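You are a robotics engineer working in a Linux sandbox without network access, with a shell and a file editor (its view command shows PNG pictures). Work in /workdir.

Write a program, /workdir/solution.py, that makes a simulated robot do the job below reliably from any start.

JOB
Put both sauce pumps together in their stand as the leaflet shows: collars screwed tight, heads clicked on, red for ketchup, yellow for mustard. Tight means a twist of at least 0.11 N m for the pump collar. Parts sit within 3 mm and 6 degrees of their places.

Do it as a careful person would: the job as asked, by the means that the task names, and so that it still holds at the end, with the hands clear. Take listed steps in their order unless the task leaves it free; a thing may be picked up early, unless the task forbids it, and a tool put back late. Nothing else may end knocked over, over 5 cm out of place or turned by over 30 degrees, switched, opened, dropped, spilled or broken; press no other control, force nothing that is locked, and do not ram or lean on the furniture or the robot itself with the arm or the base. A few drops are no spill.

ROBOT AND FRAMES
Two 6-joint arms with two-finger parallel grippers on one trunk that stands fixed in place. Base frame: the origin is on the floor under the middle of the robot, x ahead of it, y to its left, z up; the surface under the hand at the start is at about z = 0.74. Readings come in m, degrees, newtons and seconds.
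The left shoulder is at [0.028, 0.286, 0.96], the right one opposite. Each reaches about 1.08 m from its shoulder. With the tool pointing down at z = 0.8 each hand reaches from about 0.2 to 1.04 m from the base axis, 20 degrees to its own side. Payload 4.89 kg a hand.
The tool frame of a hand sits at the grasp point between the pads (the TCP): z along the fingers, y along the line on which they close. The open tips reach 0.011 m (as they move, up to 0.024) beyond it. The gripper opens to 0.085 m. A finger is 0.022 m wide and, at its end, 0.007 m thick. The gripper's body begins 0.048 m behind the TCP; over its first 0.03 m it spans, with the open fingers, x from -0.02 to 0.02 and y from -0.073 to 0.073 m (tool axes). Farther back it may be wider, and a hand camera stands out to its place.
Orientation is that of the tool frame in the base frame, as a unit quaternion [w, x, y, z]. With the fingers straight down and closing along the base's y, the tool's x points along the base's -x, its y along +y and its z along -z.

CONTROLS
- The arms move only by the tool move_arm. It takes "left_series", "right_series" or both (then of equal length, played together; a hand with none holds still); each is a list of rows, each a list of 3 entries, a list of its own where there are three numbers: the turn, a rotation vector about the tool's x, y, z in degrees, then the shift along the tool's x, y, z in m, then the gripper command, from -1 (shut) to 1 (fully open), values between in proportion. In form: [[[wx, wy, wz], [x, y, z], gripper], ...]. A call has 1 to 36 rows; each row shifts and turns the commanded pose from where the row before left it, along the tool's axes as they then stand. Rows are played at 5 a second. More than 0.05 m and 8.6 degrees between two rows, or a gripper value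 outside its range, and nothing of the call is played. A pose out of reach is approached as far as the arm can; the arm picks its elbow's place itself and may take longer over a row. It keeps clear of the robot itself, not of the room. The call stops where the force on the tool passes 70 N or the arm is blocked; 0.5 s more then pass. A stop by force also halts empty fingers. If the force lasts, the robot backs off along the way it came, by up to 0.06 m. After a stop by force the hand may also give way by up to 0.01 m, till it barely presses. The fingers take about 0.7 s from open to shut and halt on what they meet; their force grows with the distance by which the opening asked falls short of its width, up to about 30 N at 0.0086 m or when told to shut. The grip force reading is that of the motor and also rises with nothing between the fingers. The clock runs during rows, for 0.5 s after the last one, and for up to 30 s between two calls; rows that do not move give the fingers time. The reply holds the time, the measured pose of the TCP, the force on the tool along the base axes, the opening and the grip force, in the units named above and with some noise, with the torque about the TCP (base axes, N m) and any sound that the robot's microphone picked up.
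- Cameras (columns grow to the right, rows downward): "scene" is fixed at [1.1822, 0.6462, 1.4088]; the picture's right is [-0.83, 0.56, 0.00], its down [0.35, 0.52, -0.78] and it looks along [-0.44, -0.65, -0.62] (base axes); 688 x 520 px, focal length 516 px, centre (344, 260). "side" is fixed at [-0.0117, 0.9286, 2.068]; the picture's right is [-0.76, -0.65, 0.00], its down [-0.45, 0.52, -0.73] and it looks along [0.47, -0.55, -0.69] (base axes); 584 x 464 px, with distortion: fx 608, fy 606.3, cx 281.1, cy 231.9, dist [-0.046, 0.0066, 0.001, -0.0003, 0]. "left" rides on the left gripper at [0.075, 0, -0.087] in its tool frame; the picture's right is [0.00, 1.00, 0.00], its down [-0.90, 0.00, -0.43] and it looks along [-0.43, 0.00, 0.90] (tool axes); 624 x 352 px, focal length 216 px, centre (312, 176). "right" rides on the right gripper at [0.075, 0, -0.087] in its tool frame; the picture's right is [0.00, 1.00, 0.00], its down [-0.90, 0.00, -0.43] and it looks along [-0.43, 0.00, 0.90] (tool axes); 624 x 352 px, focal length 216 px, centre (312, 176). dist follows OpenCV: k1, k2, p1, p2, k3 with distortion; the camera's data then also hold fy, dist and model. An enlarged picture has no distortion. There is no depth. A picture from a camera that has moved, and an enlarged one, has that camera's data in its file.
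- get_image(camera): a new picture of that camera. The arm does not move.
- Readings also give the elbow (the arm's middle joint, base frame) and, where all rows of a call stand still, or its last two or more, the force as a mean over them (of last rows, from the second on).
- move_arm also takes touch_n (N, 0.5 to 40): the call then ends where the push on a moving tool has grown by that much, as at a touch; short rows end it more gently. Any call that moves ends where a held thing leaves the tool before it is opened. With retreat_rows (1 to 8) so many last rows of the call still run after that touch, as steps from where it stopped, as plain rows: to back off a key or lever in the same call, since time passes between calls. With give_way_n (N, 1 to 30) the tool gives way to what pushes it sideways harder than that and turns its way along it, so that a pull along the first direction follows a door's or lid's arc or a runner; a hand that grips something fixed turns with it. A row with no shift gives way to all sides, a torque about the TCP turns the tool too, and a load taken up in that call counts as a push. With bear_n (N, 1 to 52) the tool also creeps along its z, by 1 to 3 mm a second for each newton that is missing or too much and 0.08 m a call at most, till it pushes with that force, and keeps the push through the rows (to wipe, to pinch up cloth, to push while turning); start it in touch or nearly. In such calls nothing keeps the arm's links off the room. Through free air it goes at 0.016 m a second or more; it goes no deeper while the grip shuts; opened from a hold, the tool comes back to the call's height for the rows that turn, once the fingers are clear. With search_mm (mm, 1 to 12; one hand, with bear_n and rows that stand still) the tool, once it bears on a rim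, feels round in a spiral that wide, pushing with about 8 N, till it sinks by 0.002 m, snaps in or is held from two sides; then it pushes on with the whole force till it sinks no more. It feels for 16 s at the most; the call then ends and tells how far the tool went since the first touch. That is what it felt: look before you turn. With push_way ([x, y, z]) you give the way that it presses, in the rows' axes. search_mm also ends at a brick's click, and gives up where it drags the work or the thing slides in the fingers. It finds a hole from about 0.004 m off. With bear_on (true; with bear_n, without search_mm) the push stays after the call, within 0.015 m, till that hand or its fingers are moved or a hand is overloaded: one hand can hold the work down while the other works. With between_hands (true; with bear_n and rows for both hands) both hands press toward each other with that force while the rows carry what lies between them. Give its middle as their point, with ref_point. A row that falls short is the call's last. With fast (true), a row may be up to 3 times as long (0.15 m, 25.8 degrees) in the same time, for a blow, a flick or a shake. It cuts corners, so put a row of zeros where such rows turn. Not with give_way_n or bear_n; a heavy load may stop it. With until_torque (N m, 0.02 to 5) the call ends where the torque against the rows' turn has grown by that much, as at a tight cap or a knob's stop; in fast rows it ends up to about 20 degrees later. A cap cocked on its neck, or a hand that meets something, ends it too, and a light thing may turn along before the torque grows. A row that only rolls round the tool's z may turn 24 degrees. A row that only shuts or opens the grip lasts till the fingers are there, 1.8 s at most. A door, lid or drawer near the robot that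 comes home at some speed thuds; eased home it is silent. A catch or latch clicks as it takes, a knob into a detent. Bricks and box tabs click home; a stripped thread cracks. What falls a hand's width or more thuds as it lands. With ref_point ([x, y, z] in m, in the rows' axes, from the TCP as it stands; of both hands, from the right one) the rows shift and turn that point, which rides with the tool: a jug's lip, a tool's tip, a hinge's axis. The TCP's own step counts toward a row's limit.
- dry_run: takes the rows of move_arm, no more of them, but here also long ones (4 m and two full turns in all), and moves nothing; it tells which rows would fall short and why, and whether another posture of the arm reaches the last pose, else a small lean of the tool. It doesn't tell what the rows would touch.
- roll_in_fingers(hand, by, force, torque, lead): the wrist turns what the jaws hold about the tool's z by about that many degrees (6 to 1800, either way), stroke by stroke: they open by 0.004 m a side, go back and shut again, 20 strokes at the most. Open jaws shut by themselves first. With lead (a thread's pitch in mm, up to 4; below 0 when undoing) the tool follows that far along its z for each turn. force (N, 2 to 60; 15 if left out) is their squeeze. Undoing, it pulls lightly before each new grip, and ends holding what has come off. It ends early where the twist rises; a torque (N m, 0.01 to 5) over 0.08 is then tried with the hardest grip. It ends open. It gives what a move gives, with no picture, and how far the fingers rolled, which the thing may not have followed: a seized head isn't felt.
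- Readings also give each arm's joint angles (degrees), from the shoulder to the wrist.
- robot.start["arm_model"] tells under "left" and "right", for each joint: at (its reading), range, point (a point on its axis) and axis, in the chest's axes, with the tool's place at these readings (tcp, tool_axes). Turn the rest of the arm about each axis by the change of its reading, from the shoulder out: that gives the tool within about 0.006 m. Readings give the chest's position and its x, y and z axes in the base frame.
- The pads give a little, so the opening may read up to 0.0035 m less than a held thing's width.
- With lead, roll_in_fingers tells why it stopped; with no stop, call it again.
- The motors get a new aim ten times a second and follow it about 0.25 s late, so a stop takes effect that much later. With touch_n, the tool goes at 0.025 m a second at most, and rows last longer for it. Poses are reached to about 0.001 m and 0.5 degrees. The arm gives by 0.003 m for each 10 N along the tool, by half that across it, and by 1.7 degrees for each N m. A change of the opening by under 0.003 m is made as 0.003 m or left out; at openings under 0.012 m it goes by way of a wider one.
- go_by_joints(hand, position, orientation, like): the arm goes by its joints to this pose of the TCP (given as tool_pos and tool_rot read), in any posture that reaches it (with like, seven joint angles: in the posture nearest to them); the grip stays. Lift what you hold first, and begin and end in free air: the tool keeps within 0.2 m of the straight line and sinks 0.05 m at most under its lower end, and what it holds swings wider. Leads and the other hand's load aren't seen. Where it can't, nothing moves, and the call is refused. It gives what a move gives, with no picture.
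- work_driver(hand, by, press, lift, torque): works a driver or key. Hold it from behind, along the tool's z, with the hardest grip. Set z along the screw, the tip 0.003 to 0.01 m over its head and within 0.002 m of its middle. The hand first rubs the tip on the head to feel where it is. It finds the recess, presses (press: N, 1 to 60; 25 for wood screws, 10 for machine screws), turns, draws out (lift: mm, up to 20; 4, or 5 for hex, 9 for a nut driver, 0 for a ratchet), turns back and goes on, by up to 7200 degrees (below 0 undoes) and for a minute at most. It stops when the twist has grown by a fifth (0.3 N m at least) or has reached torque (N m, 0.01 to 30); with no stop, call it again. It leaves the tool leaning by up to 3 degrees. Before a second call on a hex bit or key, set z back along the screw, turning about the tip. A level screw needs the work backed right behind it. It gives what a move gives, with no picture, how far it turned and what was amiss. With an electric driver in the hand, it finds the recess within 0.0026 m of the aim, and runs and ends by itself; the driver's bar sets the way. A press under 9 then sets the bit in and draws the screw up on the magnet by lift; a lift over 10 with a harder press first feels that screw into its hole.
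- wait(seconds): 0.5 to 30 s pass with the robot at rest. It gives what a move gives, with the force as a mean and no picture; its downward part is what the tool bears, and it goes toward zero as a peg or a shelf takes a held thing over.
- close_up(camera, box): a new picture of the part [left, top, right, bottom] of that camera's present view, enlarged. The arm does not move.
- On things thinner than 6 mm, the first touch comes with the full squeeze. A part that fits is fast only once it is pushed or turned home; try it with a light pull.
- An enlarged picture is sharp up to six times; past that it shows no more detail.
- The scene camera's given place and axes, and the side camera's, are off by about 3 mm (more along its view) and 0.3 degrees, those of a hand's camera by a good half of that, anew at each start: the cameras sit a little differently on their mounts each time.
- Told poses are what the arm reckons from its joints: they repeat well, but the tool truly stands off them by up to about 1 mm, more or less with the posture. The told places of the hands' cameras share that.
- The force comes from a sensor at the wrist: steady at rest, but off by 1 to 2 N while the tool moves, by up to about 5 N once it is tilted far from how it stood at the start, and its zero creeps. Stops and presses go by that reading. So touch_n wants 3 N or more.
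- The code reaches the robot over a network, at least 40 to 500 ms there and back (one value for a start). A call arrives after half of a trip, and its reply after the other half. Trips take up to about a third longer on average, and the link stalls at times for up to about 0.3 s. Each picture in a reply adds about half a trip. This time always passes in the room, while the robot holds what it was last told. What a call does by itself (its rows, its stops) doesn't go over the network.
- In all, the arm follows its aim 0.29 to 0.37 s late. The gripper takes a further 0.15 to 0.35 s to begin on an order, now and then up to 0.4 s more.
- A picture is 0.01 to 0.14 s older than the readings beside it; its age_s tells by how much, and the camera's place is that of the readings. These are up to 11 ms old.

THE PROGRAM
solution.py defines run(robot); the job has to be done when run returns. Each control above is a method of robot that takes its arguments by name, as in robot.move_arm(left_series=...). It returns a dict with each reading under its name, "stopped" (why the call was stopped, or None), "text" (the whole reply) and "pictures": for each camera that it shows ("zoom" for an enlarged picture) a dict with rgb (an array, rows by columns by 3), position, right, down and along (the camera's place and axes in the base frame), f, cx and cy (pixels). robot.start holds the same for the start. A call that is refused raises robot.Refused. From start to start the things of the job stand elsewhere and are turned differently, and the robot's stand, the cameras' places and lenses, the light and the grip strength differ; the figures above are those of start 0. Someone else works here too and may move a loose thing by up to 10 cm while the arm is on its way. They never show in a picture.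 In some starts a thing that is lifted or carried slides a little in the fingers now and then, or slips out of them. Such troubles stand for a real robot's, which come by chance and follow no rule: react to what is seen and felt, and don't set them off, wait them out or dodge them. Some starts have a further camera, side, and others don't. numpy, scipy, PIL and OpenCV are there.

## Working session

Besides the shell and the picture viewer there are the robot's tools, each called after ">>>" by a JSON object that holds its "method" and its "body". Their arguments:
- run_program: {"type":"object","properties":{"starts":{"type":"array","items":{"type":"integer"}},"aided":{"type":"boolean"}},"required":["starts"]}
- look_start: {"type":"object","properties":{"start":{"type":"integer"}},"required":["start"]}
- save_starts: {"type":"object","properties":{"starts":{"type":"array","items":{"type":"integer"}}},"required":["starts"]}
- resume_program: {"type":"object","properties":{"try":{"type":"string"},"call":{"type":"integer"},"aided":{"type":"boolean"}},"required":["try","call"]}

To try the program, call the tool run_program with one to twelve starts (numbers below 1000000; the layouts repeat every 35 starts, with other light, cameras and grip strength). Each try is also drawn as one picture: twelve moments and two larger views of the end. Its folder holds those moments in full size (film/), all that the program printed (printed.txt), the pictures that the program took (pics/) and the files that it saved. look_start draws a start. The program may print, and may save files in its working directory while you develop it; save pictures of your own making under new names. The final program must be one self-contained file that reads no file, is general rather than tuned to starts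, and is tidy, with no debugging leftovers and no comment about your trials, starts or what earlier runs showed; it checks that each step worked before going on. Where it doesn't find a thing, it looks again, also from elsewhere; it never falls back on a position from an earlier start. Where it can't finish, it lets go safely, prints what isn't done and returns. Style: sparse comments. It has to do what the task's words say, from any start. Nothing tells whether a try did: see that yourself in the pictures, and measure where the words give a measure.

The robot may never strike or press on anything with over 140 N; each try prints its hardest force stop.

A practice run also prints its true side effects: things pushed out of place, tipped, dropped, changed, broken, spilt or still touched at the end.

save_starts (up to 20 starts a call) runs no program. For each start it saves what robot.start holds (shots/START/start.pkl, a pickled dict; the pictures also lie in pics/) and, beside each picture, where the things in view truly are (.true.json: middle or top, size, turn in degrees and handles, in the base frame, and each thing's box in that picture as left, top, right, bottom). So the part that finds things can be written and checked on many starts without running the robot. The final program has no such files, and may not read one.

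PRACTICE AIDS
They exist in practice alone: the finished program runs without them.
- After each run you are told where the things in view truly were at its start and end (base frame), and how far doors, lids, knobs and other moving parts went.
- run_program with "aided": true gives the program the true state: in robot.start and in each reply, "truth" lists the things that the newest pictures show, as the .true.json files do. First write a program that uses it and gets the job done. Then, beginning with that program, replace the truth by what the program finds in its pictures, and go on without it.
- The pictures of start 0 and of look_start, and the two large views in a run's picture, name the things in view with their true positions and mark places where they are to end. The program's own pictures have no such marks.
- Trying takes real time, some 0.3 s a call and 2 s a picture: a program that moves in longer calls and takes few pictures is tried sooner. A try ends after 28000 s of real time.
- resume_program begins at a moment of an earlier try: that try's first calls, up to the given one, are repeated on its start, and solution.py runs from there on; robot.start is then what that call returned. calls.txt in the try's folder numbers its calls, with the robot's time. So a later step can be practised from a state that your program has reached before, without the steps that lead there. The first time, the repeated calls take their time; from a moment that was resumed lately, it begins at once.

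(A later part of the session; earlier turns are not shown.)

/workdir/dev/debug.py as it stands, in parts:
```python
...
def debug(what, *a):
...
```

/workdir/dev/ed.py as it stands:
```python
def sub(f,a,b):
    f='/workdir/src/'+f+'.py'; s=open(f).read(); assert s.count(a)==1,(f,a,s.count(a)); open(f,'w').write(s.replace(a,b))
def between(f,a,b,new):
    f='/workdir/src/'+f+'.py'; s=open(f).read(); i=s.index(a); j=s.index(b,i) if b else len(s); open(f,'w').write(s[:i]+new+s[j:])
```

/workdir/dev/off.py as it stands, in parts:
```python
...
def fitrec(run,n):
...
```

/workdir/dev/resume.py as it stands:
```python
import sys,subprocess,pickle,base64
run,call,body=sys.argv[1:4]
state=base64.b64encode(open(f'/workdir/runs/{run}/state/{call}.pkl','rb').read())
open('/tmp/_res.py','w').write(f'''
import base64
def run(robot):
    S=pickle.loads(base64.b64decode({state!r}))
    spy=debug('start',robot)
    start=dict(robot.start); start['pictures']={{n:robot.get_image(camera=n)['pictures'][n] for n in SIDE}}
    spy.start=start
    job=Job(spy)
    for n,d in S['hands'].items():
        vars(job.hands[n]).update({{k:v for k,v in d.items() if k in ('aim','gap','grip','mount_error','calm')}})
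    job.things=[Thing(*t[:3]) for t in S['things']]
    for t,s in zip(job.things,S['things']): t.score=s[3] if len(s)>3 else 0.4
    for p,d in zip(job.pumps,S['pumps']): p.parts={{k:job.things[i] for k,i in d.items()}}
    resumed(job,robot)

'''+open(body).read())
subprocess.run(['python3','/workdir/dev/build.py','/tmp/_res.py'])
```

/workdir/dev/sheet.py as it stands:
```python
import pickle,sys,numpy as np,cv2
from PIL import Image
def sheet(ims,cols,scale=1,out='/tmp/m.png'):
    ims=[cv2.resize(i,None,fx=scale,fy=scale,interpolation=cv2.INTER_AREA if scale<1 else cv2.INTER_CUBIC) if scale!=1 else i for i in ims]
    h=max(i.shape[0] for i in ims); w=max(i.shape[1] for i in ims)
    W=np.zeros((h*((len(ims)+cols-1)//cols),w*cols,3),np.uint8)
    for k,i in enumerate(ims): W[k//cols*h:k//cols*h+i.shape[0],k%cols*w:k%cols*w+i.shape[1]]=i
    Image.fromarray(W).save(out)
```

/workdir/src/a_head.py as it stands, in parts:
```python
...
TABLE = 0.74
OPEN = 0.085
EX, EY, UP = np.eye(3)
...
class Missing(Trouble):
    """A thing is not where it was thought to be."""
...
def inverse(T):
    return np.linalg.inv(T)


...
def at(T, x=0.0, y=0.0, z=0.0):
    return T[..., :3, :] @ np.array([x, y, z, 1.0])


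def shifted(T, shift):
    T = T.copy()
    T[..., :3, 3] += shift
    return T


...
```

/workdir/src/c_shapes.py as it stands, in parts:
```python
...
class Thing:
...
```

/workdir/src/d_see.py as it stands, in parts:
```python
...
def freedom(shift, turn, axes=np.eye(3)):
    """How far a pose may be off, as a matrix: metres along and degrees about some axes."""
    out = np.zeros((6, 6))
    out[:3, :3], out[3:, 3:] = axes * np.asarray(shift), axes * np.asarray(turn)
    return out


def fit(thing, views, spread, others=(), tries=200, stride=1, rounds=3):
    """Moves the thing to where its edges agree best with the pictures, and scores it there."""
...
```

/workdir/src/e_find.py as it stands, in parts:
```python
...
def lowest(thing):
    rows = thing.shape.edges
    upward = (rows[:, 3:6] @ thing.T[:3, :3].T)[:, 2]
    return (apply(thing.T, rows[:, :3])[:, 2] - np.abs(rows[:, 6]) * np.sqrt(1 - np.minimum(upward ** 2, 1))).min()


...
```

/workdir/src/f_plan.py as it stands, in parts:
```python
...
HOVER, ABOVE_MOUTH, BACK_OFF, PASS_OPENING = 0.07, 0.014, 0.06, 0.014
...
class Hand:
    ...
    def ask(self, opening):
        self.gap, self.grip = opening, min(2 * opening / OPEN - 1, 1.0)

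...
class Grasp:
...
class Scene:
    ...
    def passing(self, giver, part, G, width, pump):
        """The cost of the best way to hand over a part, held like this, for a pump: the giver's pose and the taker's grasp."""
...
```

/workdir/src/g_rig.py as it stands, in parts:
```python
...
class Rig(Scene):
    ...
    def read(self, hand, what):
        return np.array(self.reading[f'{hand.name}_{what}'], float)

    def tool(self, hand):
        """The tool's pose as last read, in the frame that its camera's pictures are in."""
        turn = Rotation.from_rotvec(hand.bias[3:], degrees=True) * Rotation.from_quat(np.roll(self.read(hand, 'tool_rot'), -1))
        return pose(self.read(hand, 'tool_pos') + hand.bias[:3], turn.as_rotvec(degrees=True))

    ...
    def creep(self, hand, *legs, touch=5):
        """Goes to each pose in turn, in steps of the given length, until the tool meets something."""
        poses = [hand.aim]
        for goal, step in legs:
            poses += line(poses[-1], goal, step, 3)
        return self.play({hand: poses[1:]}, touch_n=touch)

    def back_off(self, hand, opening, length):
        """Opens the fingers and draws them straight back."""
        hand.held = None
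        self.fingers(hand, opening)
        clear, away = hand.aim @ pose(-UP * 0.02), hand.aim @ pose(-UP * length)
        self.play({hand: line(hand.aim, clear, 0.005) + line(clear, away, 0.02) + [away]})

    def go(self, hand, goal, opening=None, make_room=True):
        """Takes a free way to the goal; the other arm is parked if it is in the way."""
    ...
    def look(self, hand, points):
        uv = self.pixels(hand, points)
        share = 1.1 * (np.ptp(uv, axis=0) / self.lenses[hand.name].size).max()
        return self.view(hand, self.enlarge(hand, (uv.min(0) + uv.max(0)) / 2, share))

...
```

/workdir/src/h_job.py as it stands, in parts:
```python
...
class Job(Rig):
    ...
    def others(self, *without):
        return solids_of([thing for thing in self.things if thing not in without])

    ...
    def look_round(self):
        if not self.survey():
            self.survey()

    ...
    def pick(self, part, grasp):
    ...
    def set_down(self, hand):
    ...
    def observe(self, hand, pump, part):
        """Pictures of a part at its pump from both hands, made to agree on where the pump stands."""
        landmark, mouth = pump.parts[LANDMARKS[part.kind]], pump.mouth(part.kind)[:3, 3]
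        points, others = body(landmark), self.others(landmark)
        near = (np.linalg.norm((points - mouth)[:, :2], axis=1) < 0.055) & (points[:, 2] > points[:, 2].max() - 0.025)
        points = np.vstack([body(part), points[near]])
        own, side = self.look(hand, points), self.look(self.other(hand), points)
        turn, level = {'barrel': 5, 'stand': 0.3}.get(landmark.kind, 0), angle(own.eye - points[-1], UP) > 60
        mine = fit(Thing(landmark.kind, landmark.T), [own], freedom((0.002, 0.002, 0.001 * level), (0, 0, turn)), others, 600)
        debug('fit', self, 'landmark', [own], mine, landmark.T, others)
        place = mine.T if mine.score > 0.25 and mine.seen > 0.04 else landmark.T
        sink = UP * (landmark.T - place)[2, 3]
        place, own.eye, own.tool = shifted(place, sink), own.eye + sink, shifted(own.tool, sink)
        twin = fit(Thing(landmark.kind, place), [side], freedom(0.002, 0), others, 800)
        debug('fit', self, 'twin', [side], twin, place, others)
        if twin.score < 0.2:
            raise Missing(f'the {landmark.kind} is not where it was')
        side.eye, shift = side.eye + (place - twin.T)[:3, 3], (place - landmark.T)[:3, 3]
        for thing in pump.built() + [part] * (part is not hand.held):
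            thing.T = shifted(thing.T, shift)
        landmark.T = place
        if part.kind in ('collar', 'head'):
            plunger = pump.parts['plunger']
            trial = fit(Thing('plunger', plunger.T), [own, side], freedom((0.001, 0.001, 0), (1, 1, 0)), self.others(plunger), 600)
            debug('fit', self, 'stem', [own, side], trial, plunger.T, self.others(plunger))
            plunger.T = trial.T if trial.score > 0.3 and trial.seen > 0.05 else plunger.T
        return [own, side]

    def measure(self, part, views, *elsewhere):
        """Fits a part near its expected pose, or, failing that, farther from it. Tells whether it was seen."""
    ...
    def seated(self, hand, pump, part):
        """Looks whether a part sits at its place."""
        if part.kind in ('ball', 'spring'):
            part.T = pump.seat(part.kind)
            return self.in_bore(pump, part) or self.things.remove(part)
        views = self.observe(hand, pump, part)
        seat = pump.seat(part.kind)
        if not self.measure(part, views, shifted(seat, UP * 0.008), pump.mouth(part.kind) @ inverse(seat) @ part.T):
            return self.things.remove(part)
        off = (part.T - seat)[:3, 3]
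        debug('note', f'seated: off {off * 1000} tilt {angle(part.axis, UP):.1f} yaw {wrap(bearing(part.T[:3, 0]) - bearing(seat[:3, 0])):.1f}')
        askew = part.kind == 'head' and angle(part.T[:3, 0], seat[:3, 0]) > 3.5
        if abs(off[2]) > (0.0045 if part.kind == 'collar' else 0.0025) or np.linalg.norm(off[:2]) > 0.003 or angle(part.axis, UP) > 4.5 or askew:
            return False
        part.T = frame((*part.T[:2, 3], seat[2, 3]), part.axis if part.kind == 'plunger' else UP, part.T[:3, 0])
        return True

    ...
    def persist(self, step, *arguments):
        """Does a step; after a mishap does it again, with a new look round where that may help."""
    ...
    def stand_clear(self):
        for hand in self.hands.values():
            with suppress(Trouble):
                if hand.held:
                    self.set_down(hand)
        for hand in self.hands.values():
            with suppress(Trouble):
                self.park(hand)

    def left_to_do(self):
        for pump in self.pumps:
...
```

```bash
cd /workdir; grep -n -E "===|TROUBLE" runs/024_start15/log.txt | tail -12; awk '/=== collar red/,/=== collar yellow/' runs/024_start15/log.txt | grep -v twist | cut -c1-170 | head -30; echo; awk '/=== barrel/,/=== ball/' runs/024_start34/log.txt | cut -c1-170 | head -40
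```

```text
72:  === barrel yellow
85:  === ball red
97:  === ball yellow
112:  === spring red
123:  === spring yellow
134:  === plunger red
152:  === plunger yellow
165:  === collar red
200:  === collar yellow
236:  === head red
258:  === head yellow
315:  TROUBLE [415 t970.4] Trouble: the head caught on its way down
  === collar red
   call 244 cpu 54
    grasp left collar at [ 769.4  280.   756.3] tilt 0 lean 0/0 low 1.5 open 55
    #86 inspect collar s0.41 seen 0.67 judged 0.34 moved [-0.3  0.4 -0. ] 0.1d tilt 0.1 TRUE err [ 1.1 -0.6  0.3] tilt 0
  shut 39.6 for 39.0
    #87 landmark barrel s0.58 seen 0.46 moved [-0. -0.  0.] 0.0d tilt 0.0 TRUE err [ 0.9 -0.4  0. ] tilt 0
    #88 twin barrel s0.59 seen 0.39 moved [-2.1  1.  -0.2] 0.0d tilt 0.0 TRUE err [-1.2  0.6 -0.2] tilt 0
    #89 stem plunger s0.71 seen 0.48 moved [-0.1  0.2 -0. ] 0.2d tilt 0.6 TRUE err [ 0.6 -0.  -0. ] tilt 1
    #90 part collar s0.42 seen 0.88 moved [-0.1  0.   0.5] 0.9d tilt 0.6 TRUE err [ 0.4 -0.6  0.1] tilt 0
  lowered: short 0.6 of depth 50.5, drop 0.0
    #91 landmark barrel s0.52 seen 0.20 moved [ 0.1 -0.5  0. ] 0.0d tilt 0.0 TRUE err [ 1.  -0.8  0. ] tilt 0
    #92 twin barrel s0.71 seen 0.15 moved [-1.6  1.3 -0.7] 0.0d tilt 0.0 TRUE err [-0.6  0.5 -0.7] tilt 0
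    #93 stem plunger s0.61 seen 0.48 moved [-0.2 -0.   0. ] 0.2d tilt 0.8 TRUE err [ 0.5 -0.5 -0. ] tilt 1
    #94 part collar s0.41 seen 1.17 moved [-0.2  0.2 -0.1] 0.2d tilt 0.5 TRUE err [ 0.6 -0.9  0.5] tilt 0
  seated: off [-0.4 -0.1  0.5] tilt 0.5 yaw 118.7
  holder right way 0 stroke 240 lean 0
    #95 offset cover s0.59 seen 0.39 moved [-0.2  1.9  0.3] 0.0d tilt 0.0 TRUE err [ 0.7  0.8  0.3] tilt 0
    #96 offset collar s0.60 seen 0.36 moved [-0.3  1.1  7. ] 0.0d tilt 0.0 TRUE err [ 0.7  0.2  1. ] tilt 0
  collar gap 6.8
  clamp 41.5
    #97 offset collar s0.32 seen 0.62 moved [ 2.4 -0.4 -0.2] 0.0d tilt 0.0 TRUE err [ 1.4 -1.2  0.6] tilt 0
  clamp 38.9
  clamp 39.6
  clamp 39.6
    [281 t662.3] left at [ 777.1  149.7  889.6] F [-0.7  0.9  0.9] gap 39.6 {'until_torque': 0.08} stopped in row 29 (left hand): the torque grew by the amount asked; th 
    #98 offset cover s0.63 seen 0.39 moved [ 0.  1. -0.] 0.0d tilt 0.0 TRUE err [-1.1  0.9 -0. ] tilt 0
    #99 offset collar s0.50 seen 0.33 moved [-0.2  0.4  0. ] 0.0d tilt 0.0 TRUE err [-1.2  0.5  0. ] tilt 0
  collar gap 0.1
  === collar yellow

  === barrel red
   call 129 cpu 27
    grasp left barrel at [ 870.4  354.   756.4] tilt 86 lean 23/65 low 53.0 open 45
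    #35 inspect barrel s0.56 seen 0.51 judged 0.43 moved [-0.7  0.2  1. ] 0.5d tilt 86.8 TRUE err [ 0.7  0.3 -0.6] tilt 87
  shut 28.5 for 28.6
    #36 landmark cover s0.48 seen 0.47 moved [ 0.5 -0.6 -0.4] 0.0d tilt 0.0 TRUE err [ 1.4 -0.4 -0.4] tilt 0
    #37 twin cover s0.49 seen 0.59 moved [-1.6  1.1 -0.4] 0.0d tilt 0.0 TRUE err [-0.2  0.7 -0.4] tilt 0
    #38 part barrel s0.53 seen 0.86 moved [ 0.6 -0.8  0.8] 0.3d tilt 0.2 TRUE err [ 1.7 -0.1  0. ] tilt 0
  lowered: short -1.3 of depth 50.6, drop 34.4
    #39 landmark cover s0.57 seen 0.32 moved [ 0.2  0.3 -0.7] 0.0d tilt 0.0 TRUE err [ 1.6 -1.1 -0.7] tilt 0
    #40 twin cover s0.58 seen 0.43 moved [-1.8  2.1 -1. ] 0.0d tilt 0.0 TRUE err [-0.2  1.1 -1. ] tilt 0
    #41 part barrel s0.58 seen 0.66 moved [-0.4  1.1  0.9] 0.9d tilt 1.1 TRUE err [ 1.7  0.7 -0.5] tilt 0
  seated: off [-1.4  2.7 -0.5] tilt 1.1 yaw 147.4
  TROUBLE [145 t309.0] Missing: the barrel does not sit right
  #42 survey left b 0.44; right  0.51; stand 0.42; leafle 0.46; head 0.70; head 0.48; barrel 0.44; barrel 0.34; collar 0.45; collar 0.42; plunge 0.40; plunge 0.39; spring
    grasp right barrel at [730.9 -57.8 816.4] tilt 1 lean 1/0 low 86.0 open 55
    #43 inspect barrel s0.57 seen 0.51 judged 0.44 moved [-0.1 -0.4  1.2] 1.0d tilt 0.1 TRUE err [-0.3 -0.1  0.6] tilt 0
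  shut 38.6 for 39.0
    #44 landmark cover s0.53 seen 0.67 moved [-2.6  0.3  0. ] 0.0d tilt 0.0 TRUE err [ 0.   0.3  0. ] tilt 0
    #45 twin cover s0.55 seen 0.62 moved [ 1.2  0.5 -1.4] 0.0d tilt 0.0 TRUE err [ 1.2  0.7 -1.4] tilt 0
    #46 part barrel s0.56 seen 0.89 moved [ 0.4  0.3  0.3] 0.9d tilt 1.0 TRUE err [-0.3  0.1  0.2] tilt 1
  lowered: short 0.1 of depth 84.0, drop 1.0
    #47 landmark cover s0.61 seen 0.60 moved [-0.5  0.8  0. ] 0.0d tilt 0.0 TRUE err [-0.5  0.1  0. ] tilt 0
    #48 twin cover s0.54 seen 0.43 moved [ 1.6  0.1 -1.6] 0.0d tilt 0.0 TRUE err [ 1.2  0.2 -1.6] tilt 0
    #49 part barrel s0.56 seen 0.89 moved [ 0.3 -0.9  0.2] 0.3d tilt 0.2 TRUE err [-0.8  0.2  0.3] tilt 0
  seated: off [ 0.8 -1.   0.3] tilt 0.2 yaw 150.2
  === barrel yellow
   call 187 cpu 36
    grasp right barrel at [ 656.4 -506.   800.6] tilt 0 lean 0/0 low 75.5 open 55
    #50 inspect barrel s0.62 seen 0.62 judged 0.50 moved [ 0.4  0.3  0.7] 0.3d tilt 0.1 TRUE err [-0.2  0.3  0.3] tilt 0
  shut 38.6 for 39.0
    #51 landmark cover s0.51 seen 0.66 moved [ 0.4  0.4  0. ] 0.0d tilt 0.0 TRUE err [ 0.3  0.4  0. ] tilt 0
    #52 twin cover s0.57 seen 0.60 moved [ 1.2 -0.3 -1.6] 0.0d tilt 0.0 TRUE err [ 1.5  0.1 -1.6] tilt 0
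    #53 part barrel s0.50 seen 0.88 moved [-0.2 -0.1  1. ] 0.7d tilt 0.8 TRUE err [-0.5  0.3  0. ] tilt 1
  lowered: short 0.8 of depth 73.3, drop 11.7
    #54 landmark cover s0.48 seen 0.58 moved [-1.  -0.2  0. ] 0.0d tilt 0.0 TRUE err [-0.7  0.2  0. ] tilt 0
    #55 twin cover s0.55 seen 0.43 moved [ 2.2 -0.4 -1.9] 0.0d tilt 0.0 TRUE err [ 1.5 -0.2 -1.9] tilt 0
    #56 part barrel s0.60 seen 0.89 moved [ 1.1 -1.3 -0.6] 0.3d tilt 0.3 TRUE err [-0.6 -0.2  0.2] tilt 0
  seated: off [ 0.4 -0.5  0.2] tilt 0.3 yaw -30.0
  === ball red
```

```bash
cd /workdir; awk '/=== plunger yellow/,/=== collar red/' runs/024_start15/log.txt | cut -c1-150 | tail -7;  awk '/=== collar yellow/,/=== head red/' runs/024_start15/log.txt | grep -E "stem|seated"| cut -c1-150;  awk '/=== head yellow/,0' runs/024_start15/log.txt | grep -v -E "lowered|^    \[" | cut -c1-150 | head -40
```

```text
    #82 part plunger s0.60 seen 0.94 moved [-0.9 -0.3  1.1] 0.5d tilt 0.7 TRUE err [-0.5  0.9  0.2] tilt 0
  lowered: short 0.1 of depth 33.0, drop 0.0
    #83 landmark barrel s0.71 seen 0.47 moved [ 0.1  0.1  0. ] 0.0d tilt 0.0 TRUE err [-0.5  0.5  0. ] tilt 0
    #84 twin barrel s0.61 seen 0.41 moved [ 1.9 -0.6  0.2] 0.0d tilt 0.0 TRUE err [ 1.5 -0.1  0.2] tilt 0
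    #85 part plunger s0.71 seen 0.67 moved [-0.6 -0.9 -0.2] 1.4d tilt 1.3 TRUE err [-0.3  0.5 -0.1] tilt 1
  seated: off [ 0.7  0.7 -0.1] tilt 1.3 yaw 163.9
  === collar red
    #103 stem plunger s0.52 seen 0.47 moved [-0.4 -0.3  0. ] 0.5d tilt 1.5 TRUE err [-0.9  1.  -0. ] tilt 2
    #107 stem plunger s0.53 seen 0.54 moved [ 0.4  0.2  0. ] 0.4d tilt 1.2 TRUE err [-0.2  0.8 -0. ] tilt 1
  seated: off [-0.1  0.2  0.1] tilt 0.5 yaw 179.0
  === head yellow
   call 357 cpu 74
    grasp right head at [ 805.1 -167.6  759.3] tilt 0 lean 0/0 low 13.5 open 50
    #127 inspect head s0.69 seen 0.48 judged 0.52 moved [-0.6  0.3 -0.3] 0.2d tilt 0.3 TRUE err [  51.4 -330.1 -156.1] tilt 2
  shut 33.1 for 33.6
    #128 landmark cover s0.51 seen 0.54 moved [ 2.6  0.   0. ] 0.0d tilt 0.0 TRUE err [-0.7  0.5  0. ] tilt 0
    #129 twin cover s0.52 seen 0.28 moved [ 1.7  0.1 -0.2] 0.0d tilt 0.0 TRUE err [ 1.   0.6 -0.2] tilt 0
    #130 stem plunger s0.13 seen 0.46 moved [ 1.3  0.3  0. ] 0.6d tilt 0.8 TRUE err [ 4.7  0.1 -0. ] tilt 1
    #131 part head s0.61 seen 0.67 moved [ 0.6  0.2 -1. ] 1.6d tilt 1.9 TRUE err [  -2.3 -120.5   23.3] tilt 2
    #132 landmark cover s0.53 seen 0.52 moved [-0.1  0.1  0. ] 0.0d tilt 0.0 TRUE err [-0.8  0.6  0. ] tilt 0
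    #133 twin cover s0.51 seen 0.31 moved [ 1.9  0.  -0.2] 0.0d tilt 0.0 TRUE err [ 1.   0.6 -0.2] tilt 0
    #134 stem plunger s0.06 seen 0.43 moved [-0.3  0.1  0. ] 0.1d tilt 1.2 TRUE err [ 3. -0. -0.] tilt 1
    #135 part head s0.62 seen 0.66 moved [-0.2  0.1 -0.1] 0.4d tilt 0.6 TRUE err [  -0.  -119.6   25.1] tilt 2
    #136 landmark cover s0.53 seen 0.52 moved [ 0.  -0.1  0. ] 0.0d tilt 0.0 TRUE err [-0.8  0.5  0. ] tilt 0
    #137 twin cover s0.59 seen 0.42 moved [ 2.5 -1.8 -0.9] 0.0d tilt 0.0 TRUE err [ 1.6 -1.3 -0.9] tilt 0
    #138 stem plunger s0.06 seen 0.43 moved [-0.2  0.1  0. ] 0.0d tilt 1.2 TRUE err [ 3.1 -0.2 -0. ] tilt 1
    #139 part head s0.63 seen 0.65 moved [ 0.1 -0.2  0. ] 0.3d tilt 0.8 TRUE err [  -0.2 -118.3   25.4] tilt 2
  TROUBLE [415 t970.4] Trouble: the head caught on its way down
    #140 landmark cover s0.53 seen 0.52 moved [-0.   0.2  0. ] 0.0d tilt 0.0 TRUE err [-0.8  0.7  0. ] tilt 0
    #141 twin cover s0.59 seen 0.42 moved [ 2.5 -2.  -0.9] 0.0d tilt 0.0 TRUE err [ 1.7 -1.3 -0.9] tilt 0
    #142 stem plunger s0.27 seen 0.43 moved [-1.6 -0.7  0. ] 0.7d tilt 1.8 TRUE err [ 1.7 -0.8 -0. ] tilt 1
    #143 part head s0.62 seen 0.64 moved [ 0.1  0.4 -0. ] 0.0d tilt 0.3 TRUE err [   2.2 -119.9   24.8] tilt 2
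    #144 landmark cover s0.52 seen 0.52 moved [ 0.  -0.2  0. ] 0.0d tilt 0.0 TRUE err [-0.8  0.5  0. ] tilt 0
    #145 twin cover s0.60 seen 0.42 moved [ 2.4 -1.8 -0.9] 0.0d tilt 0.0 TRUE err [ 1.6 -1.4 -0.9] tilt 0
    #146 stem plunger s0.27 seen 0.43 moved [-1.6 -0.8  0. ] 0.7d tilt 1.9 TRUE err [ 1.7 -1.1 -0. ] tilt 1
    #147 part head s0.63 seen 0.65 moved [ 0.2 -0.1  0. ] 0.2d tilt 0.4 TRUE err [   2.  -120.9   24.9] tilt 2
    #148 landmark cover s0.51 seen 0.51 moved [ 0.2  0.2  0. ] 0.0d tilt 0.0 TRUE err [-0.6  0.6  0. ] tilt 0
    #149 twin cover s0.61 seen 0.41 moved [ 2.5 -2.  -1. ] 0.0d tilt 0.0 TRUE err [ 1.9 -1.4 -1. ] tilt 0
    #150 stem plunger s0.04 seen 0.13 moved [ 0.  0.  0.] 0.0d tilt 1.2 TRUE err [ 2.5 -0.1 -0. ] tilt 1
    #151 part head s0.62 seen 0.98 moved [-2.   1.5  1.2] 0.5d tilt 0.5 TRUE err [   0.5 -118.9    1. ] tilt 2
  seated: off [-1.9  1.5  1.2] tilt 0.5 yaw 1.6
```

```bash
cd /workdir; export OMP_NUM_THREADS=1 OPENBLAS_NUM_THREADS=1
cat > /tmp/e5.py <<'EOF'
exec(open('/workdir/dev/ed.py').read())
between('h_job',"            trial = fit(Thing('plunger', plunger.T), [own, side]","        return [own, side]","""            trials = [fit(Thing('plunger', plunger.T), [own, side], freedom((reach, reach, 0), (1, 1, 0)), self.others(plunger), 800)
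                      for reach in (0.001, 0.003)]
            trial = trials[trials[1].score > trials[0].score + 0.05]
            debug('fit', self, 'stem', [own, side], trial, plunger.T, self.others(plunger))
            plunger.T = trial.T if trial.score > 0.3 and trial.seen > 0.05 else plunger.T
""")
sub('h_job',"np.linalg.norm(off[:2]) > 0.003 or","np.linalg.norm(off[:2]) > 0.005 or")
sub('h_job','''            with suppress(Trouble):
                if hand.held:
                    self.set_down(hand)
''','''            with suppress(Trouble):
                if hand.held:
                    self.set_down(hand)
            with suppress(Trouble):
                if hand.held:
                    self.creep(hand, (shifted(hand.aim, UP * (TABLE - lowest(hand.held))), 0.005), touch=4)
                    self.back_off(hand, min(hand.width + 0.016, OPEN), BACK_OFF)
''')
EOF
python3 /tmp/e5.py
cat > /tmp/f3.py <<'EOF'
exec(open('/workdir/dev/off.py').read())
for n in (130,134,138,142,150):
    R=fitrec('024_start15',n)
    print(n,[(round(t.score,2),((t.middle-Thing('plunger',R['before']).middle)*1000).round(1)) for t in [fit(Thing('plunger',R['before']),R['V'],freedom((r,r,0),(1,1,0)),R['others'],800) for r in (0.001,0.003)]])
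EOF
python3 /tmp/f3.py; cat dev/build.py; cat dev/t7.py
```

```text
130 [(0.13, array([1.3, 0.3, 0. ])), (0.51, array([-4.1,  0. ,  0. ]))]
134 [(0.07, array([-0.3,  0.1,  0. ])), (0.52, array([-4.1, -0.1,  0. ]))]
138 [(0.06, array([-0.2,  0.1,  0. ])), (0.52, array([-3.9, -0.1,  0. ]))]
142 [(0.27, array([-1.6, -0.7,  0. ])), (0.47, array([-3.2,  0.8,  0. ]))]
150 [(0.04, array([0., 0., 0.])), (0.37, array([-1.4, -0.8,  0. ]))]
import glob,re,sys,py_compile
src=''.join(open(f).read().rstrip('\n')+'\n\n\n' if i else open(f).read().rstrip('\n')+'\n\n\n' for i,f in enumerate(sorted(glob.glob('/workdir/src/[a-y]_*.py'))))
src=re.sub(r'\n{4,}','\n\n\n',src).rstrip('\n')+'\n'
if 'final' in sys.argv:
    src=''.join(l for l in src.splitlines(True) if not re.match(r'\s*(debug\(|self\.tried)',l))
else:
    src=src.replace('job = Job(robot)',"job = Job(debug('start', robot))").replace("debug('note', f'=== {kind} {pump.colour}')","debug('note', f'=== {kind} {pump.colour}', self)")
    src+=open('/workdir/dev/debug.py').read()
    for a in sys.argv[1:]: src+='\n'+open(a).read()
open('/workdir/solution.py','w').write(src); py_compile.compile('/workdir/solution.py',doraise=True); print(len(src.splitlines()),'lines')
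exec(open('/workdir/dev/off.py').read())
from multiprocessing import Pool
def one(s):
    P=load(s); TR=[x for x in map(from_truth,truths(P)) if x]; V=views_of(P); t0=time.time()
    se=Search(V,(0.44,-0.64),(1.12,0.64)); known=[]; msg=[]
    for kind,n in (('left board',1),('right board',1),('stand',1),('leaflet',1),('jar',2),('cover',2),('head',2),('barrel',2),('collar',2),('plunger',2),('spring',2),('ball',2)):
        t1=time.time(); F=se.find(kind,n,known,lambda t:True); known+=F; m=f'{kind[:6]}:'; bad=len(F)<n
        for t in F:
            c=t.middle if kind!='head' else at(t.T,0.0155,0,0.011)
            tr=[x for x in TR if x[0]==kind]
            x=min(tr,key=lambda x:np.linalg.norm(x[1]-c)) if tr else None
            if x and (np.linalg.norm(x[1]-c)<0.1 or kind!='head'):
                e=np.linalg.norm(c-x[1])*1000; dt=abs(angle(t.axis,UP)-x[2])
                m+=f' {t.score:.2f}'+(f' y{wrap(bearing(t.T[:3,0])-x[3]):.0f}' if kind=='stand' else '')
                if e>(3.5 if kind!='head' else 7) or (dt>4 and kind!='ball'): m+=f'[e={(c-x[1])*1000} tilt {angle(t.axis,UP):.0f}/{x[2]}]'
            else: m+=f' {t.score:.2f}'+(f'{t.colour[0]}' if kind=='head' else '')+(f' {t.T[:2,3]*1000} {bearing(t.T[:3,0]):.0f}' if kind=='leaflet' else '')
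        rest=[t for t in se.tried if all(np.linalg.norm(t.middle-f.middle)>0.03 for f in F)]
        if bad: m+=' MISSING'
        if rest and (bad or 'board' not in kind): b=max(rest,key=lambda t:t.score); m+=f' ({b.score:.2f})'
        msg.append(m)
    pickle.dump([(t.kind,t.T,t.colour) for t in known],open(f'/tmp/found{s}.pkl','wb'))
    return f'START {s} {time.time()-t0:.0f}s '+'; '.join(msg)
if __name__=='__main__':
    S=[int(a) for a in sys.argv[1:]] or STARTS
    with Pool(2) as p:
        for m in p.imap(one,S): print(m)
```

```bash
cd /workdir; export OMP_NUM_THREADS=1 OPENBLAS_NUM_THREADS=1
python3 dev/t7.py 2>&1 | sed -e 's/left b.*leafle[^;]*;//' | cut -c1-260
cat > /tmp/b1.py <<'EOF'
def resumed(job, robot):
    job.look_round()
    with suppress(Trouble):
        pump = job.pumps[1]
        job.persist(job.put_on, pump, 'collar')
        job.persist(job.tighten, pump)
    job.stand_clear()
EOF
grep -n -A8 "=== collar yellow" runs/024_start30/log.txt | cut -c1-170;  grep -n TROUBLE runs/024_start30/log.txt | head -3
```

```text
START 0 19s  jar: 0.62 0.48; cover: 0.55 0.54; head: 0.65y 0.49; barrel: 0.41 0.40 (0.25); collar: 0.43 0.35 (0.27); plunge: 0.54 0.45 (0.26); spring: 0.38 0.28 (0.13); ball: 0.60 0.48 (0.06)
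START 2 19s  jar: 0.63 0.48; cover: 0.51 0.44; head: 0.63y 0.43; barrel: 0.48 0.38 (0.26); collar: 0.40 0.39 (0.16); plunge: 0.42 0.34 (0.27); spring: 0.30 0.26 (0.09); ball: 0.45 0.38 (0.04)
START 3 17s  jar: 0.67 0.60 (0.27); cover: 0.58 0.52; head: 0.62y 0.47; barrel: 0.58 0.43; collar: 0.45 0.41 (0.27); plunge: 0.53 0.43; spring: 0.49 0.34 (0.12); ball: 0.71 0.55 (0.05)
START 4 18s  jar: 0.65 0.61 (0.30); cover: 0.54 0.53; head: 0.70y 0.52; barrel: 0.42 0.34 (0.27); collar: 0.40 0.36; plunge: 0.51 0.41 (0.29); spring: 0.37 0.33 (0.05); ball: 0.53 0.47 (0.04)
START 5 19s  jar: 0.56 0.54 (0.33); cover: 0.55 0.49; head: 0.50 0.38y; barrel: 0.41 0.37 (0.28); collar: 0.45 0.43 (0.18); plunge: 0.45 0.40; spring: 0.32 0.31 (0.11); ball: 0.73 0.39 (0.04)
START 7 18s  jar: 0.69 0.62 (0.25); cover: 0.59 0.53; head: 0.65y 0.45[e=[ 1.61  0.79 -0.99] tilt 22/29]; barrel: 0.54 0.43 (0.27); collar: 0.42 0.40 (0.25); plunge: 0.50 0.36 (0.31); spring: 0.35 0.33 (0.11); ball: 0.65 0.53 (0.04)
START 8 18s  jar: 0.56 0.52 (0.25); cover: 0.54 0.51; head: 0.59y 0.52; barrel: 0.45 0.41 (0.22); collar: 0.39 0.37 (0.15); plunge: 0.44 0.40 (0.20); spring: 0.42 0.34 (0.08); ball: 0.51 0.47 (0.03)
START 9 18s  jar: 0.66 0.57 (0.35); cover: 0.60 0.49; head: 0.57y 0.50; barrel: 0.45 0.39 (0.29); collar: 0.44 0.38 (0.18); plunge: 0.53 0.39 (0.27); spring: 0.34 0.31 (0.09); ball: 0.53 0.48 (0.06)
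START 12 18s  jar: 0.64 0.57 (0.29); cover: 0.55 0.41; head: 0.51y 0.48; barrel: 0.43 0.42 (0.22); collar: 0.43 0.39 (0.20); plunge: 0.42 0.42 (0.27); spring: 0.45 0.29 (0.13); ball: 0.69 0.48 (0.04)
START 15 18s  jar: 0.62 0.54 (0.33); cover: 0.53 0.48; head: 0.61y 0.52; barrel: 0.52 0.38 (0.26); collar: 0.42 0.35 (0.26); plunge: 0.47 0.47; spring: 0.38 0.30 (0.10); ball: 0.52 0.48 (0.06)
START 19 18s  jar: 0.64 0.58 (0.34); cover: 0.56 0.52; head: 0.61y 0.54; barrel: 0.53 0.45[e=[ 3.28 -0.08 -2.69] tilt 86/87] (0.25); collar: 0.44 0.42 (0.22); plunge: 0.46 0.45 (0.25); spring: 0.36 0.29 (0.07); ball: 0.52 0.43 (0.05)
START 25 18s  jar: 0.67 0.55 (0.33); cover: 0.50 0.46; head: 0.62y 0.41[e=[-0.38 -0.06 -0.77] tilt 18/13]; barrel: 0.41 0.40 (0.30); collar: 0.42 0.39 (0.20); plunge: 0.45 0.42; spring: 0.54 0.29 (0.07); ball: 0.47 0.39 (0.06)
START 28 20s  jar: 0.68 0.51 (0.29); cover: 0.45 0.44; head: 0.66y 0.49; barrel: 0.43 0.39 (0.25); collar: 0.42 0.36 (0.24); plunge: 0.51 0.43 (0.21); spring: 0.35 0.34 (0.10); ball: 0.72 0.40 (0.06)
START 30 20s  jar: 0.64 0.57 (0.38); cover: 0.55 0.39[e=[ 1.5   1.03 -0.39] tilt 5/0]; head: 0.56y 0.45; barrel: 0.46 0.41 (0.25); collar: 0.41 0.41 (0.24); plunge: 0.55 0.33 (0.21); spring: 0.35 0.22 (0.07); ball: 0.53 0.31 (0.05)
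START 34 18s  jar: 0.62 0.51 (0.38); cover: 0.49 0.39; head: 0.67y 0.42; barrel: 0.43 0.32 (0.31); collar: 0.46 0.40 (0.21); plunge: 0.40 0.40 (0.23); spring: 0.36 0.32 (0.12); ball: 0.51 0.50 (0.04)
229:  === collar yellow
230-   call 345 cpu 54
231-    grasp left collar at [ 806.3  466.6  752.8] tilt 20 lean 20/0 low 1.5 open 55
232-    #103 inspect collar s0.38 seen 0.68 judged 0.31 moved [-0.5 -1.   0.4] 2.2d tilt 18.1 TRUE err [ 0.7  0.6 -0.8] tilt 18
233-  shut 40.3 for 39.0
234-    [353 t704.2] left at [ 880.6  117.4  976.5] F [ 0.1  0.2 -0.9] gap 0.0 {} stopped in row 16 (left hand): the held thing left the tool; the comma ['heard: thud']
235-  TROUBLE [353 t704.2] Missing: the collar has slipped out
236-  #104 survey left b 0.45; right  0.47; stand 0.37; leafle 0.43; head 0.64; head 0.47; jar 0.59; cover 0.59; barrel 0.46; ball 0.49; spring 0.37; plunge 0.54; collar 
237-    grasp left collar at [ 953.8  220.7  748.2] tilt 0 lean 10/10 low 1.5 open 55
127:  TROUBLE [189 t361.1] Missing: the spring has slipped out
235:  TROUBLE [353 t704.2] Missing: the collar has slipped out
251:  TROUBLE [394 t772.1] Missing: the collar does not sit right
```

```bash
cd /workdir; export OMP_NUM_THREADS=1 OPENBLAS_NUM_THREADS=1
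cat > /tmp/b1.py <<'EOF'
def resumed(job, robot):
    for h in job.hands.values():
        h.aim = job.tool(h); h.ask(OPEN)
    job.look_round()
    with suppress(Trouble):
        pump = job.pumps[1]
        job.persist(job.put_on, pump, 'collar')
    job.stand_clear()
EOF
python3 dev/resume.py 024_start30 345 /tmp/b1.py
```

```text
2086 lines
```

>>> {"method": "resume_program", "body": {"try": "024_start30", "call": 353, "aided": true}}

```text
start 30: the program ran to its end; ended at 827 s after 58 calls; force stops 0; side effects: none; picture: runs/025_start30/film.png
truly, at the start (base frame, m): sauce pump stand middle [0.873, 0.057, 0.765], turned 84.0 degrees; sauce jar middle [0.635, -0.304, 0.79], turned -87.0 degrees; steel jar cover middle [0.67, -0.175, 0.759], turned 90.0 degrees; pump barrel middle [0.775, -0.31, 0.801], turned 90.0 degrees; valve ball middle [0.81, -0.168, 0.756], turned 77.0 degrees; pump spring middle [0.837, -0.224, 0.773], turned 19.0 degrees; pump plunger middle [0.724, -0.422, 0.748], turned -170.0 degrees; sauce jar middle [0.639, 0.413, 0.79], turned -26.0 degrees; steel jar cover middle [0.67, 0.275, 0.759], turned 90.0 degrees; pump barrel middle [0.856, 0.238, 0.801], turned 170.0 degrees; valve ball middle [0.74, 0.275, 0.756], turned 67.0 degrees; pump spring middle [0.862, 0.409, 0.773], turned -105.0 degrees; pump plunger middle [0.744, 0.514, 0.748], turned 10.0 degrees; pump collar middle [0.883, -0.162, 0.756], turned -130.0 degrees; red pump head middle [0.828, -0.328, 0.759], turned -179.0 degrees; pump collar middle [0.805, 0.465, 0.754], turned -93.0 degrees
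truly, at the end (base frame, m): sauce pump stand middle [0.873, 0.057, 0.765], turned 84.0 degrees; sauce jar middle [0.867, -0.002, 0.79], turned 50.0 degrees; steel jar cover middle [0.867, -0.003, 0.838], turned 168.0 degrees; pump barrel middle [0.867, -0.003, 0.817], turned 150.0 degrees; valve ball middle [0.866, -0.003, 0.777], turned 121.0 degrees; pump spring middle [0.867, -0.003, 0.812], turned 59.0 degrees; pump plunger middle [0.866, -0.003, 0.876], turned -104.0 degrees; sauce jar middle [0.88, 0.117, 0.79], turned -102.0 degrees; steel jar cover middle [0.88, 0.117, 0.838], turned 165.0 degrees; pump barrel middle [0.88, 0.116, 0.817], turned 135.0 degrees; valve ball middle [0.879, 0.116, 0.777], turned 34.0 degrees; pump spring middle [0.879, 0.116, 0.813], turned 166.0 degrees; pump plunger middle [0.88, 0.117, 0.877], turned -149.0 degrees; pump collar middle [0.867, -0.003, 0.867], turned -93.0 degrees; red pump head middle [0.829, -0.328, 0.759], turned -179.0 degrees; pump collar middle [0.88, 0.116, 0.873], turned 56.0 degrees
```

```bash
cd /workdir; cut -c1-220 runs/025_start30/log.txt; ls runs/025_start30/ov; cat dev/ov.py
```

```text
  #1 survey left b 0.45; right  0.47; stand 0.37; leafle 0.43; head 0.64; head 0.47; jar 0.59; cover 0.59; barrel 0.46; ball 0.49; spring 0.37; plunge 0.54; collar 0.41; jar 0.64; cover 0.51; barrel 0.43; ball 0.39; spri
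    grasp left collar at [ 953.3  221.1  748.3] tilt 0 lean 10/10 low 1.5 open 55
    #2 inspect collar s0.35 seen 0.66 judged 0.28 moved [-0.4 -0.9  0.2] 179.8d tilt 179.7 TRUE err [-1.1  0.3  0.5] tilt 180
    grasp left collar at [ 952.8  220.2  748.6] tilt 180 lean 15/165 low 7.0 open 55
    #3 inspect collar s0.36 seen 0.65 judged 0.29 moved [-0.2 -0.1 -0.1] 0.1d tilt 179.8 TRUE err [-1.3  0.1  0.5] tilt 180
  shut 40.1 for 39.0
  hand over at [  618.5    13.5  1097.9]
    #4 part collar s0.29 seen 0.94 moved [-0.8  0.5 -0. ] 0.9d tilt 59.8 TRUE err [ 0.   1.4 -0.4] tilt 60
  shut 39.6 for 39.0
    #5 landmark barrel s0.62 seen 0.44 moved [-0.6  0.2  0. ] 0.0d tilt 0.0 TRUE err [-1.5  0.5  0. ] tilt 0
    #6 twin barrel s0.50 seen 0.36 moved [ 2.1  0.5 -1.3] 0.0d tilt 0.0 TRUE err [ 0.6  1.  -1.3] tilt 0
    #7 stem plunger s0.49 seen 0.59 moved [ 0.9  0.7  0. ] 0.6d tilt 0.2 TRUE err [-1.5  0.4 -0. ] tilt 1
    #8 part collar s0.35 seen 0.66 moved [-1.4 -0.3  1.6] 0.5d tilt 0.4 TRUE err [-1.2  1.2 -1. ] tilt 1
  lowered: short -0.2 of depth 50.5, drop 0.0
    #9 landmark barrel s0.55 seen 0.19 moved [-1.5 -0.8  0. ] 0.0d tilt 0.0 TRUE err [-2.   0.6  0. ] tilt 0
    #10 twin barrel s0.59 seen 0.14 moved [ 2.5  0.4 -1.5] 0.0d tilt 0.0 TRUE err [ 0.4  1.1 -1.5] tilt 0
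    #11 stem plunger s0.46 seen 0.22 moved [-0.4 -0.   0. ] 0.0d tilt 0.2 TRUE err [-1.4  0.5 -1. ] tilt 1
    #12 part collar s0.38 seen 0.83 moved [ 0.5  0.4  0.3] 0.6d tilt 0.6 TRUE err [-2.3  0.6  0.1] tilt 0
  seated: off [-0.3  0.1  0.1] tilt 0.6 yaw -23.3
001_survey.jpg
002_inspect_collar.jpg
003_inspect_collar.jpg
004_part_collar.jpg
005_landmark_barrel.jpg
006_twin_barrel.jpg
007_stem_plunger.jpg
008_part_collar.jpg
009_landmark_barrel.jpg
010_twin_barrel.jpg
011_stem_plunger.jpg
012_part_collar.jpg
import sys,glob,cv2,numpy as np
# usage: ov.py run_start idx... [cols]
d=f'/workdir/runs/{sys.argv[1]}/ov/'
ims=[]
for a in sys.argv[2:]:
    im=cv2.imread(glob.glob(d+f'{int(a):03d}_*')[0])
    if im.shape[0]==352:
        for k in range(im.shape[1]//624):
            p=im[:,k*624:(k+1)*624].copy(); cv2.putText(p,a,(4,18),0,0.6,(0,255,255),2); ims.append(p)
    else: cv2.imwrite('/tmp/m.png',im); sys.exit()
if len(ims)%2: ims.append(ims[0]*0)
cv2.imwrite('/tmp/m.png',np.vstack([np.hstack(ims[i:i+2]) for i in range(0,len(ims),2)]))
```

```bash
cd /workdir; export OMP_NUM_THREADS=1 OPENBLAS_NUM_THREADS=1
cat > /tmp/e6.py <<'EOF'
exec(open('/workdir/dev/ed.py').read())
between('h_job',"        part, way = giver.held, self.passing","    def set_down(","""        part, way = giver.held, self.passing(giver, giver.held, giver.hold, giver.width, pump)[1]
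        if way is None:
            self.set_down(giver)
            raise Missing(f'the {part.kind} could not be handed over')
        meeting, grasp = way
        debug('note', f'hand over at {at(meeting) * 1000}')
        self.go(giver, meeting)
        hold = inverse(part.T) @ grasp.T
        self.go(grasp.hand, grasp.hover, grasp.opening, make_room=False)
        self.measure(part, [self.look(hand, body(part)) for hand in self.hands.values()])
        giver.hold = inverse(part.T) @ self.tool(giver)
        return self.pick(part, Grasp(grasp.hand, part.T @ hold, grasp.width, grasp.opening, 0))

""")
EOF
python3 /tmp/e6.py
cat > /tmp/b1.py <<'EOF'
def resumed(job, robot):
    for h in job.hands.values():
        h.aim = job.tool(h); h.ask(OPEN)
    job.look_round()
    with suppress(Trouble):
        pump = job.pumps[1]
        job.persist(job.put_on, pump, 'head')
    job.stand_clear()
EOF
grep -n TROUBLE runs/024_start1/log.txt; python3 dev/resume.py 024_start1 375 /tmp/b1.py
```

```text
196:  TROUBLE [278 t568.9] Missing: the collar is not where it was
266:  TROUBLE [383 t801.8] Missing: the head has slipped out
331:  TROUBLE [473 t933.9] Trouble: the head caught on its way down
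345:  TROUBLE [514 t995.1] Missing: the head does not sit right
349:  TROUBLE [566 t1059.7] Missing: the head is not where it was
356:  TROUBLE [620 t1122.5] Missing: no head is to be seen
366:  TROUBLE [660 t1191.2] Missing: the head is not where it was
2086 lines
```

>>> {"method": "resume_program", "body": {"try": "024_start1", "call": 383, "aided": true}}

```text
start 1: the program ran to its end; ended at 915 s after 59 calls; force stops 0; side effects: none; picture: runs/026_start1/film.png
truly, at the start (base frame, m): sauce pump stand middle [0.654, -0.062, 0.765], turned -94.0 degrees; sauce jar middle [0.917, 0.373, 0.789], turned -56.0 degrees; steel jar cover middle [0.88, 0.175, 0.759], turned -90.0 degrees; pump barrel middle [0.792, 0.354, 0.801], turned -56.0 degrees; valve ball middle [0.725, 0.271, 0.756], turned -13.0 degrees; pump spring middle [0.675, 0.252, 0.773], turned -26.0 degrees; pump plunger middle [0.779, 0.118, 0.787], turned -5.0 degrees; sauce jar middle [0.873, -0.398, 0.79], turned -128.0 degrees; steel jar cover middle [0.847, -0.219, 0.759], turned -78.0 degrees; pump barrel middle [0.775, -0.41, 0.801], turned -90.0 degrees; valve ball middle [0.563, -0.316, 0.748], turned 132.0 degrees; pump spring middle [0.765, -0.22, 0.773], turned 159.0 degrees; pump plunger middle [0.715, -0.24, 0.787], turned -63.0 degrees; pump collar middle [0.73, 0.119, 0.756], turned 178.0 degrees; red pump head middle [0.709, 0.382, 0.753], turned -139.0 degrees; pump collar middle [0.716, -0.333, 0.756], turned 77.0 degrees
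truly, at the end (base frame, m): sauce pump stand middle [0.654, -0.062, 0.765], turned -94.0 degrees; sauce jar middle [0.659, -0.003, 0.79], turned -138.0 degrees; steel jar cover middle [0.66, -0.003, 0.838], turned -102.0 degrees; pump barrel middle [0.66, -0.004, 0.817], turned -62.0 degrees; valve ball middle [0.66, -0.003, 0.777], turned -28.0 degrees; pump spring middle [0.659, -0.004, 0.812], turned 53.0 degrees; pump plunger middle [0.659, -0.004, 0.876], turned -20.0 degrees; sauce jar middle [0.651, -0.124, 0.79], turned -8.0 degrees; steel jar cover middle [0.651, -0.124, 0.838], turned -78.0 degrees; pump barrel middle [0.652, -0.125, 0.817], turned -73.0 degrees; valve ball middle [0.653, -0.125, 0.777], turned 120.0 degrees; pump spring middle [0.652, -0.125, 0.812], turned 174.0 degrees; pump plunger middle [0.652, -0.125, 0.876], turned -46.0 degrees; pump collar middle [0.66, -0.004, 0.867], turned -172.0 degrees; red pump head middle [0.642, -0.003, 0.915], turned -94.0 degrees; pump collar middle [0.652, -0.125, 0.867], turned 166.0 degrees
```

```bash
cd /workdir; cut -c1-200 runs/026_start1/log.txt; python3 dev/ov.py 026_start1 2 3 4
```

```text
    [5 t812.4] left at [  890.4   125.7  1049.5] F [ 0.3  0.  -0.4] gap 84.8 {}  []
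  #1 survey left b 0.47; right  0.37; stand 0.41; leafle 0.47; jar 0.33; cover 0.50; barrel 0.35; ball 0.51; spring 0.36; plunge 0.45; collar 0.43; head 0.48; jar 0.63; cover 0.53; barrel 0.38; ball 0
    grasp right head at [ 630.8 -387.   750.9] tilt 180 lean 0/180 low 14.0 open 46
    #2 inspect head s0.67 seen 0.60 judged 0.53 moved [ 0.7 -0.  -0.4] 0.3d tilt 179.5 TRUE err [  -3.2 -370.4 -164.5] tilt 3
  shut 30.8 for 30.0
  hand over at [  617.5   103.1  1016.5]
    #3 part head s0.42 seen 0.84 moved [-0.2  1.5 -0.1] 1.4d tilt 101.9 TRUE err [-18.8 123.4  81.6] tilt 3
  shut 33.1 for 33.6
    #4 landmark cover s0.48 seen 0.37 moved [ 2.5  1.3  0. ] 0.0d tilt 0.0 TRUE err [ 1.4  0.4  0. ] tilt 0
    #5 twin cover s0.60 seen 0.29 moved [-0.2  0.6 -1. ] 0.0d tilt 0.0 TRUE err [ 1.2  1.  -1. ] tilt 0
    #6 stem plunger s0.47 seen 0.43 moved [ 1.6  0.7  0. ] 0.4d tilt 0.4 TRUE err [ 0.8  1.  -0. ] tilt 1
    #7 part head s0.58 seen 0.54 moved [-0.3  1.2 -2.1] 2.8d tilt 2.5 TRUE err [  -7.7 -122.1   23.1] tilt 3
    #8 landmark cover s0.51 seen 0.40 moved [ 0.1  0.2  0. ] 0.0d tilt 0.0 TRUE err [ 1.5  0.6  0. ] tilt 0
    #9 twin cover s0.60 seen 0.35 moved [-0.6  0.3 -0.9] 0.0d tilt 0.0 TRUE err [ 0.9  0.9 -0.9] tilt 0
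    #10 stem plunger s0.51 seen 0.43 moved [ 0.1 -0.   0. ] 0.3d tilt 0.6 TRUE err [ 1.   1.1 -0. ] tilt 1
    #11 part head s0.54 seen 0.54 moved [ 0.1  0.   0.3] 0.2d tilt 0.4 TRUE err [  -3.4 -119.7   25.4] tilt 3
    [50 t900.0] left at [ 655.4 -126.1  940.9] F [ 0.3  0.1  1. ] gap 32.8 {'touch_n': 5} stopped in row 14 (left hand): the force on the tool changed by as muc []
  lowered: short 7.1 of depth 11.0, drop 0.0
    [51 t903.5] left at [ 655.7 -126.6  930.4] F [  0.8   0.1  17.4] gap 33.1 {'touch_n': 24}  ['heard: snap']
    [53 t907.7] left at [ 651.9 -126.7  980.8] F [ 0.7 -0.6 -0.8] gap 45.5 {}  []
    #12 landmark cover s0.50 seen 0.38 moved [ 0.1  0.   0. ] 0.0d tilt 0.0 TRUE err [ 1.6  0.6  0. ] tilt 0
    #13 twin cover s0.59 seen 0.35 moved [-0.4  0.4 -1. ] 0.0d tilt 0.0 TRUE err [ 1.2  1.  -1. ] tilt 0
    #14 stem plunger s0.45 seen 0.13 moved [ 0.1 -0.1 -0. ] 0.0d tilt 0.6 TRUE err [ 2.1  1.  -0. ] tilt 0
    #15 part head s0.59 seen 0.79 moved [-0.9 -0.4  0.7] 1.4d tilt 1.4 TRUE err [  -3.9 -120.1    1. ] tilt 2
  seated: off [-1.1 -0.4  0.7] tilt 1.4 yaw 0.1
```

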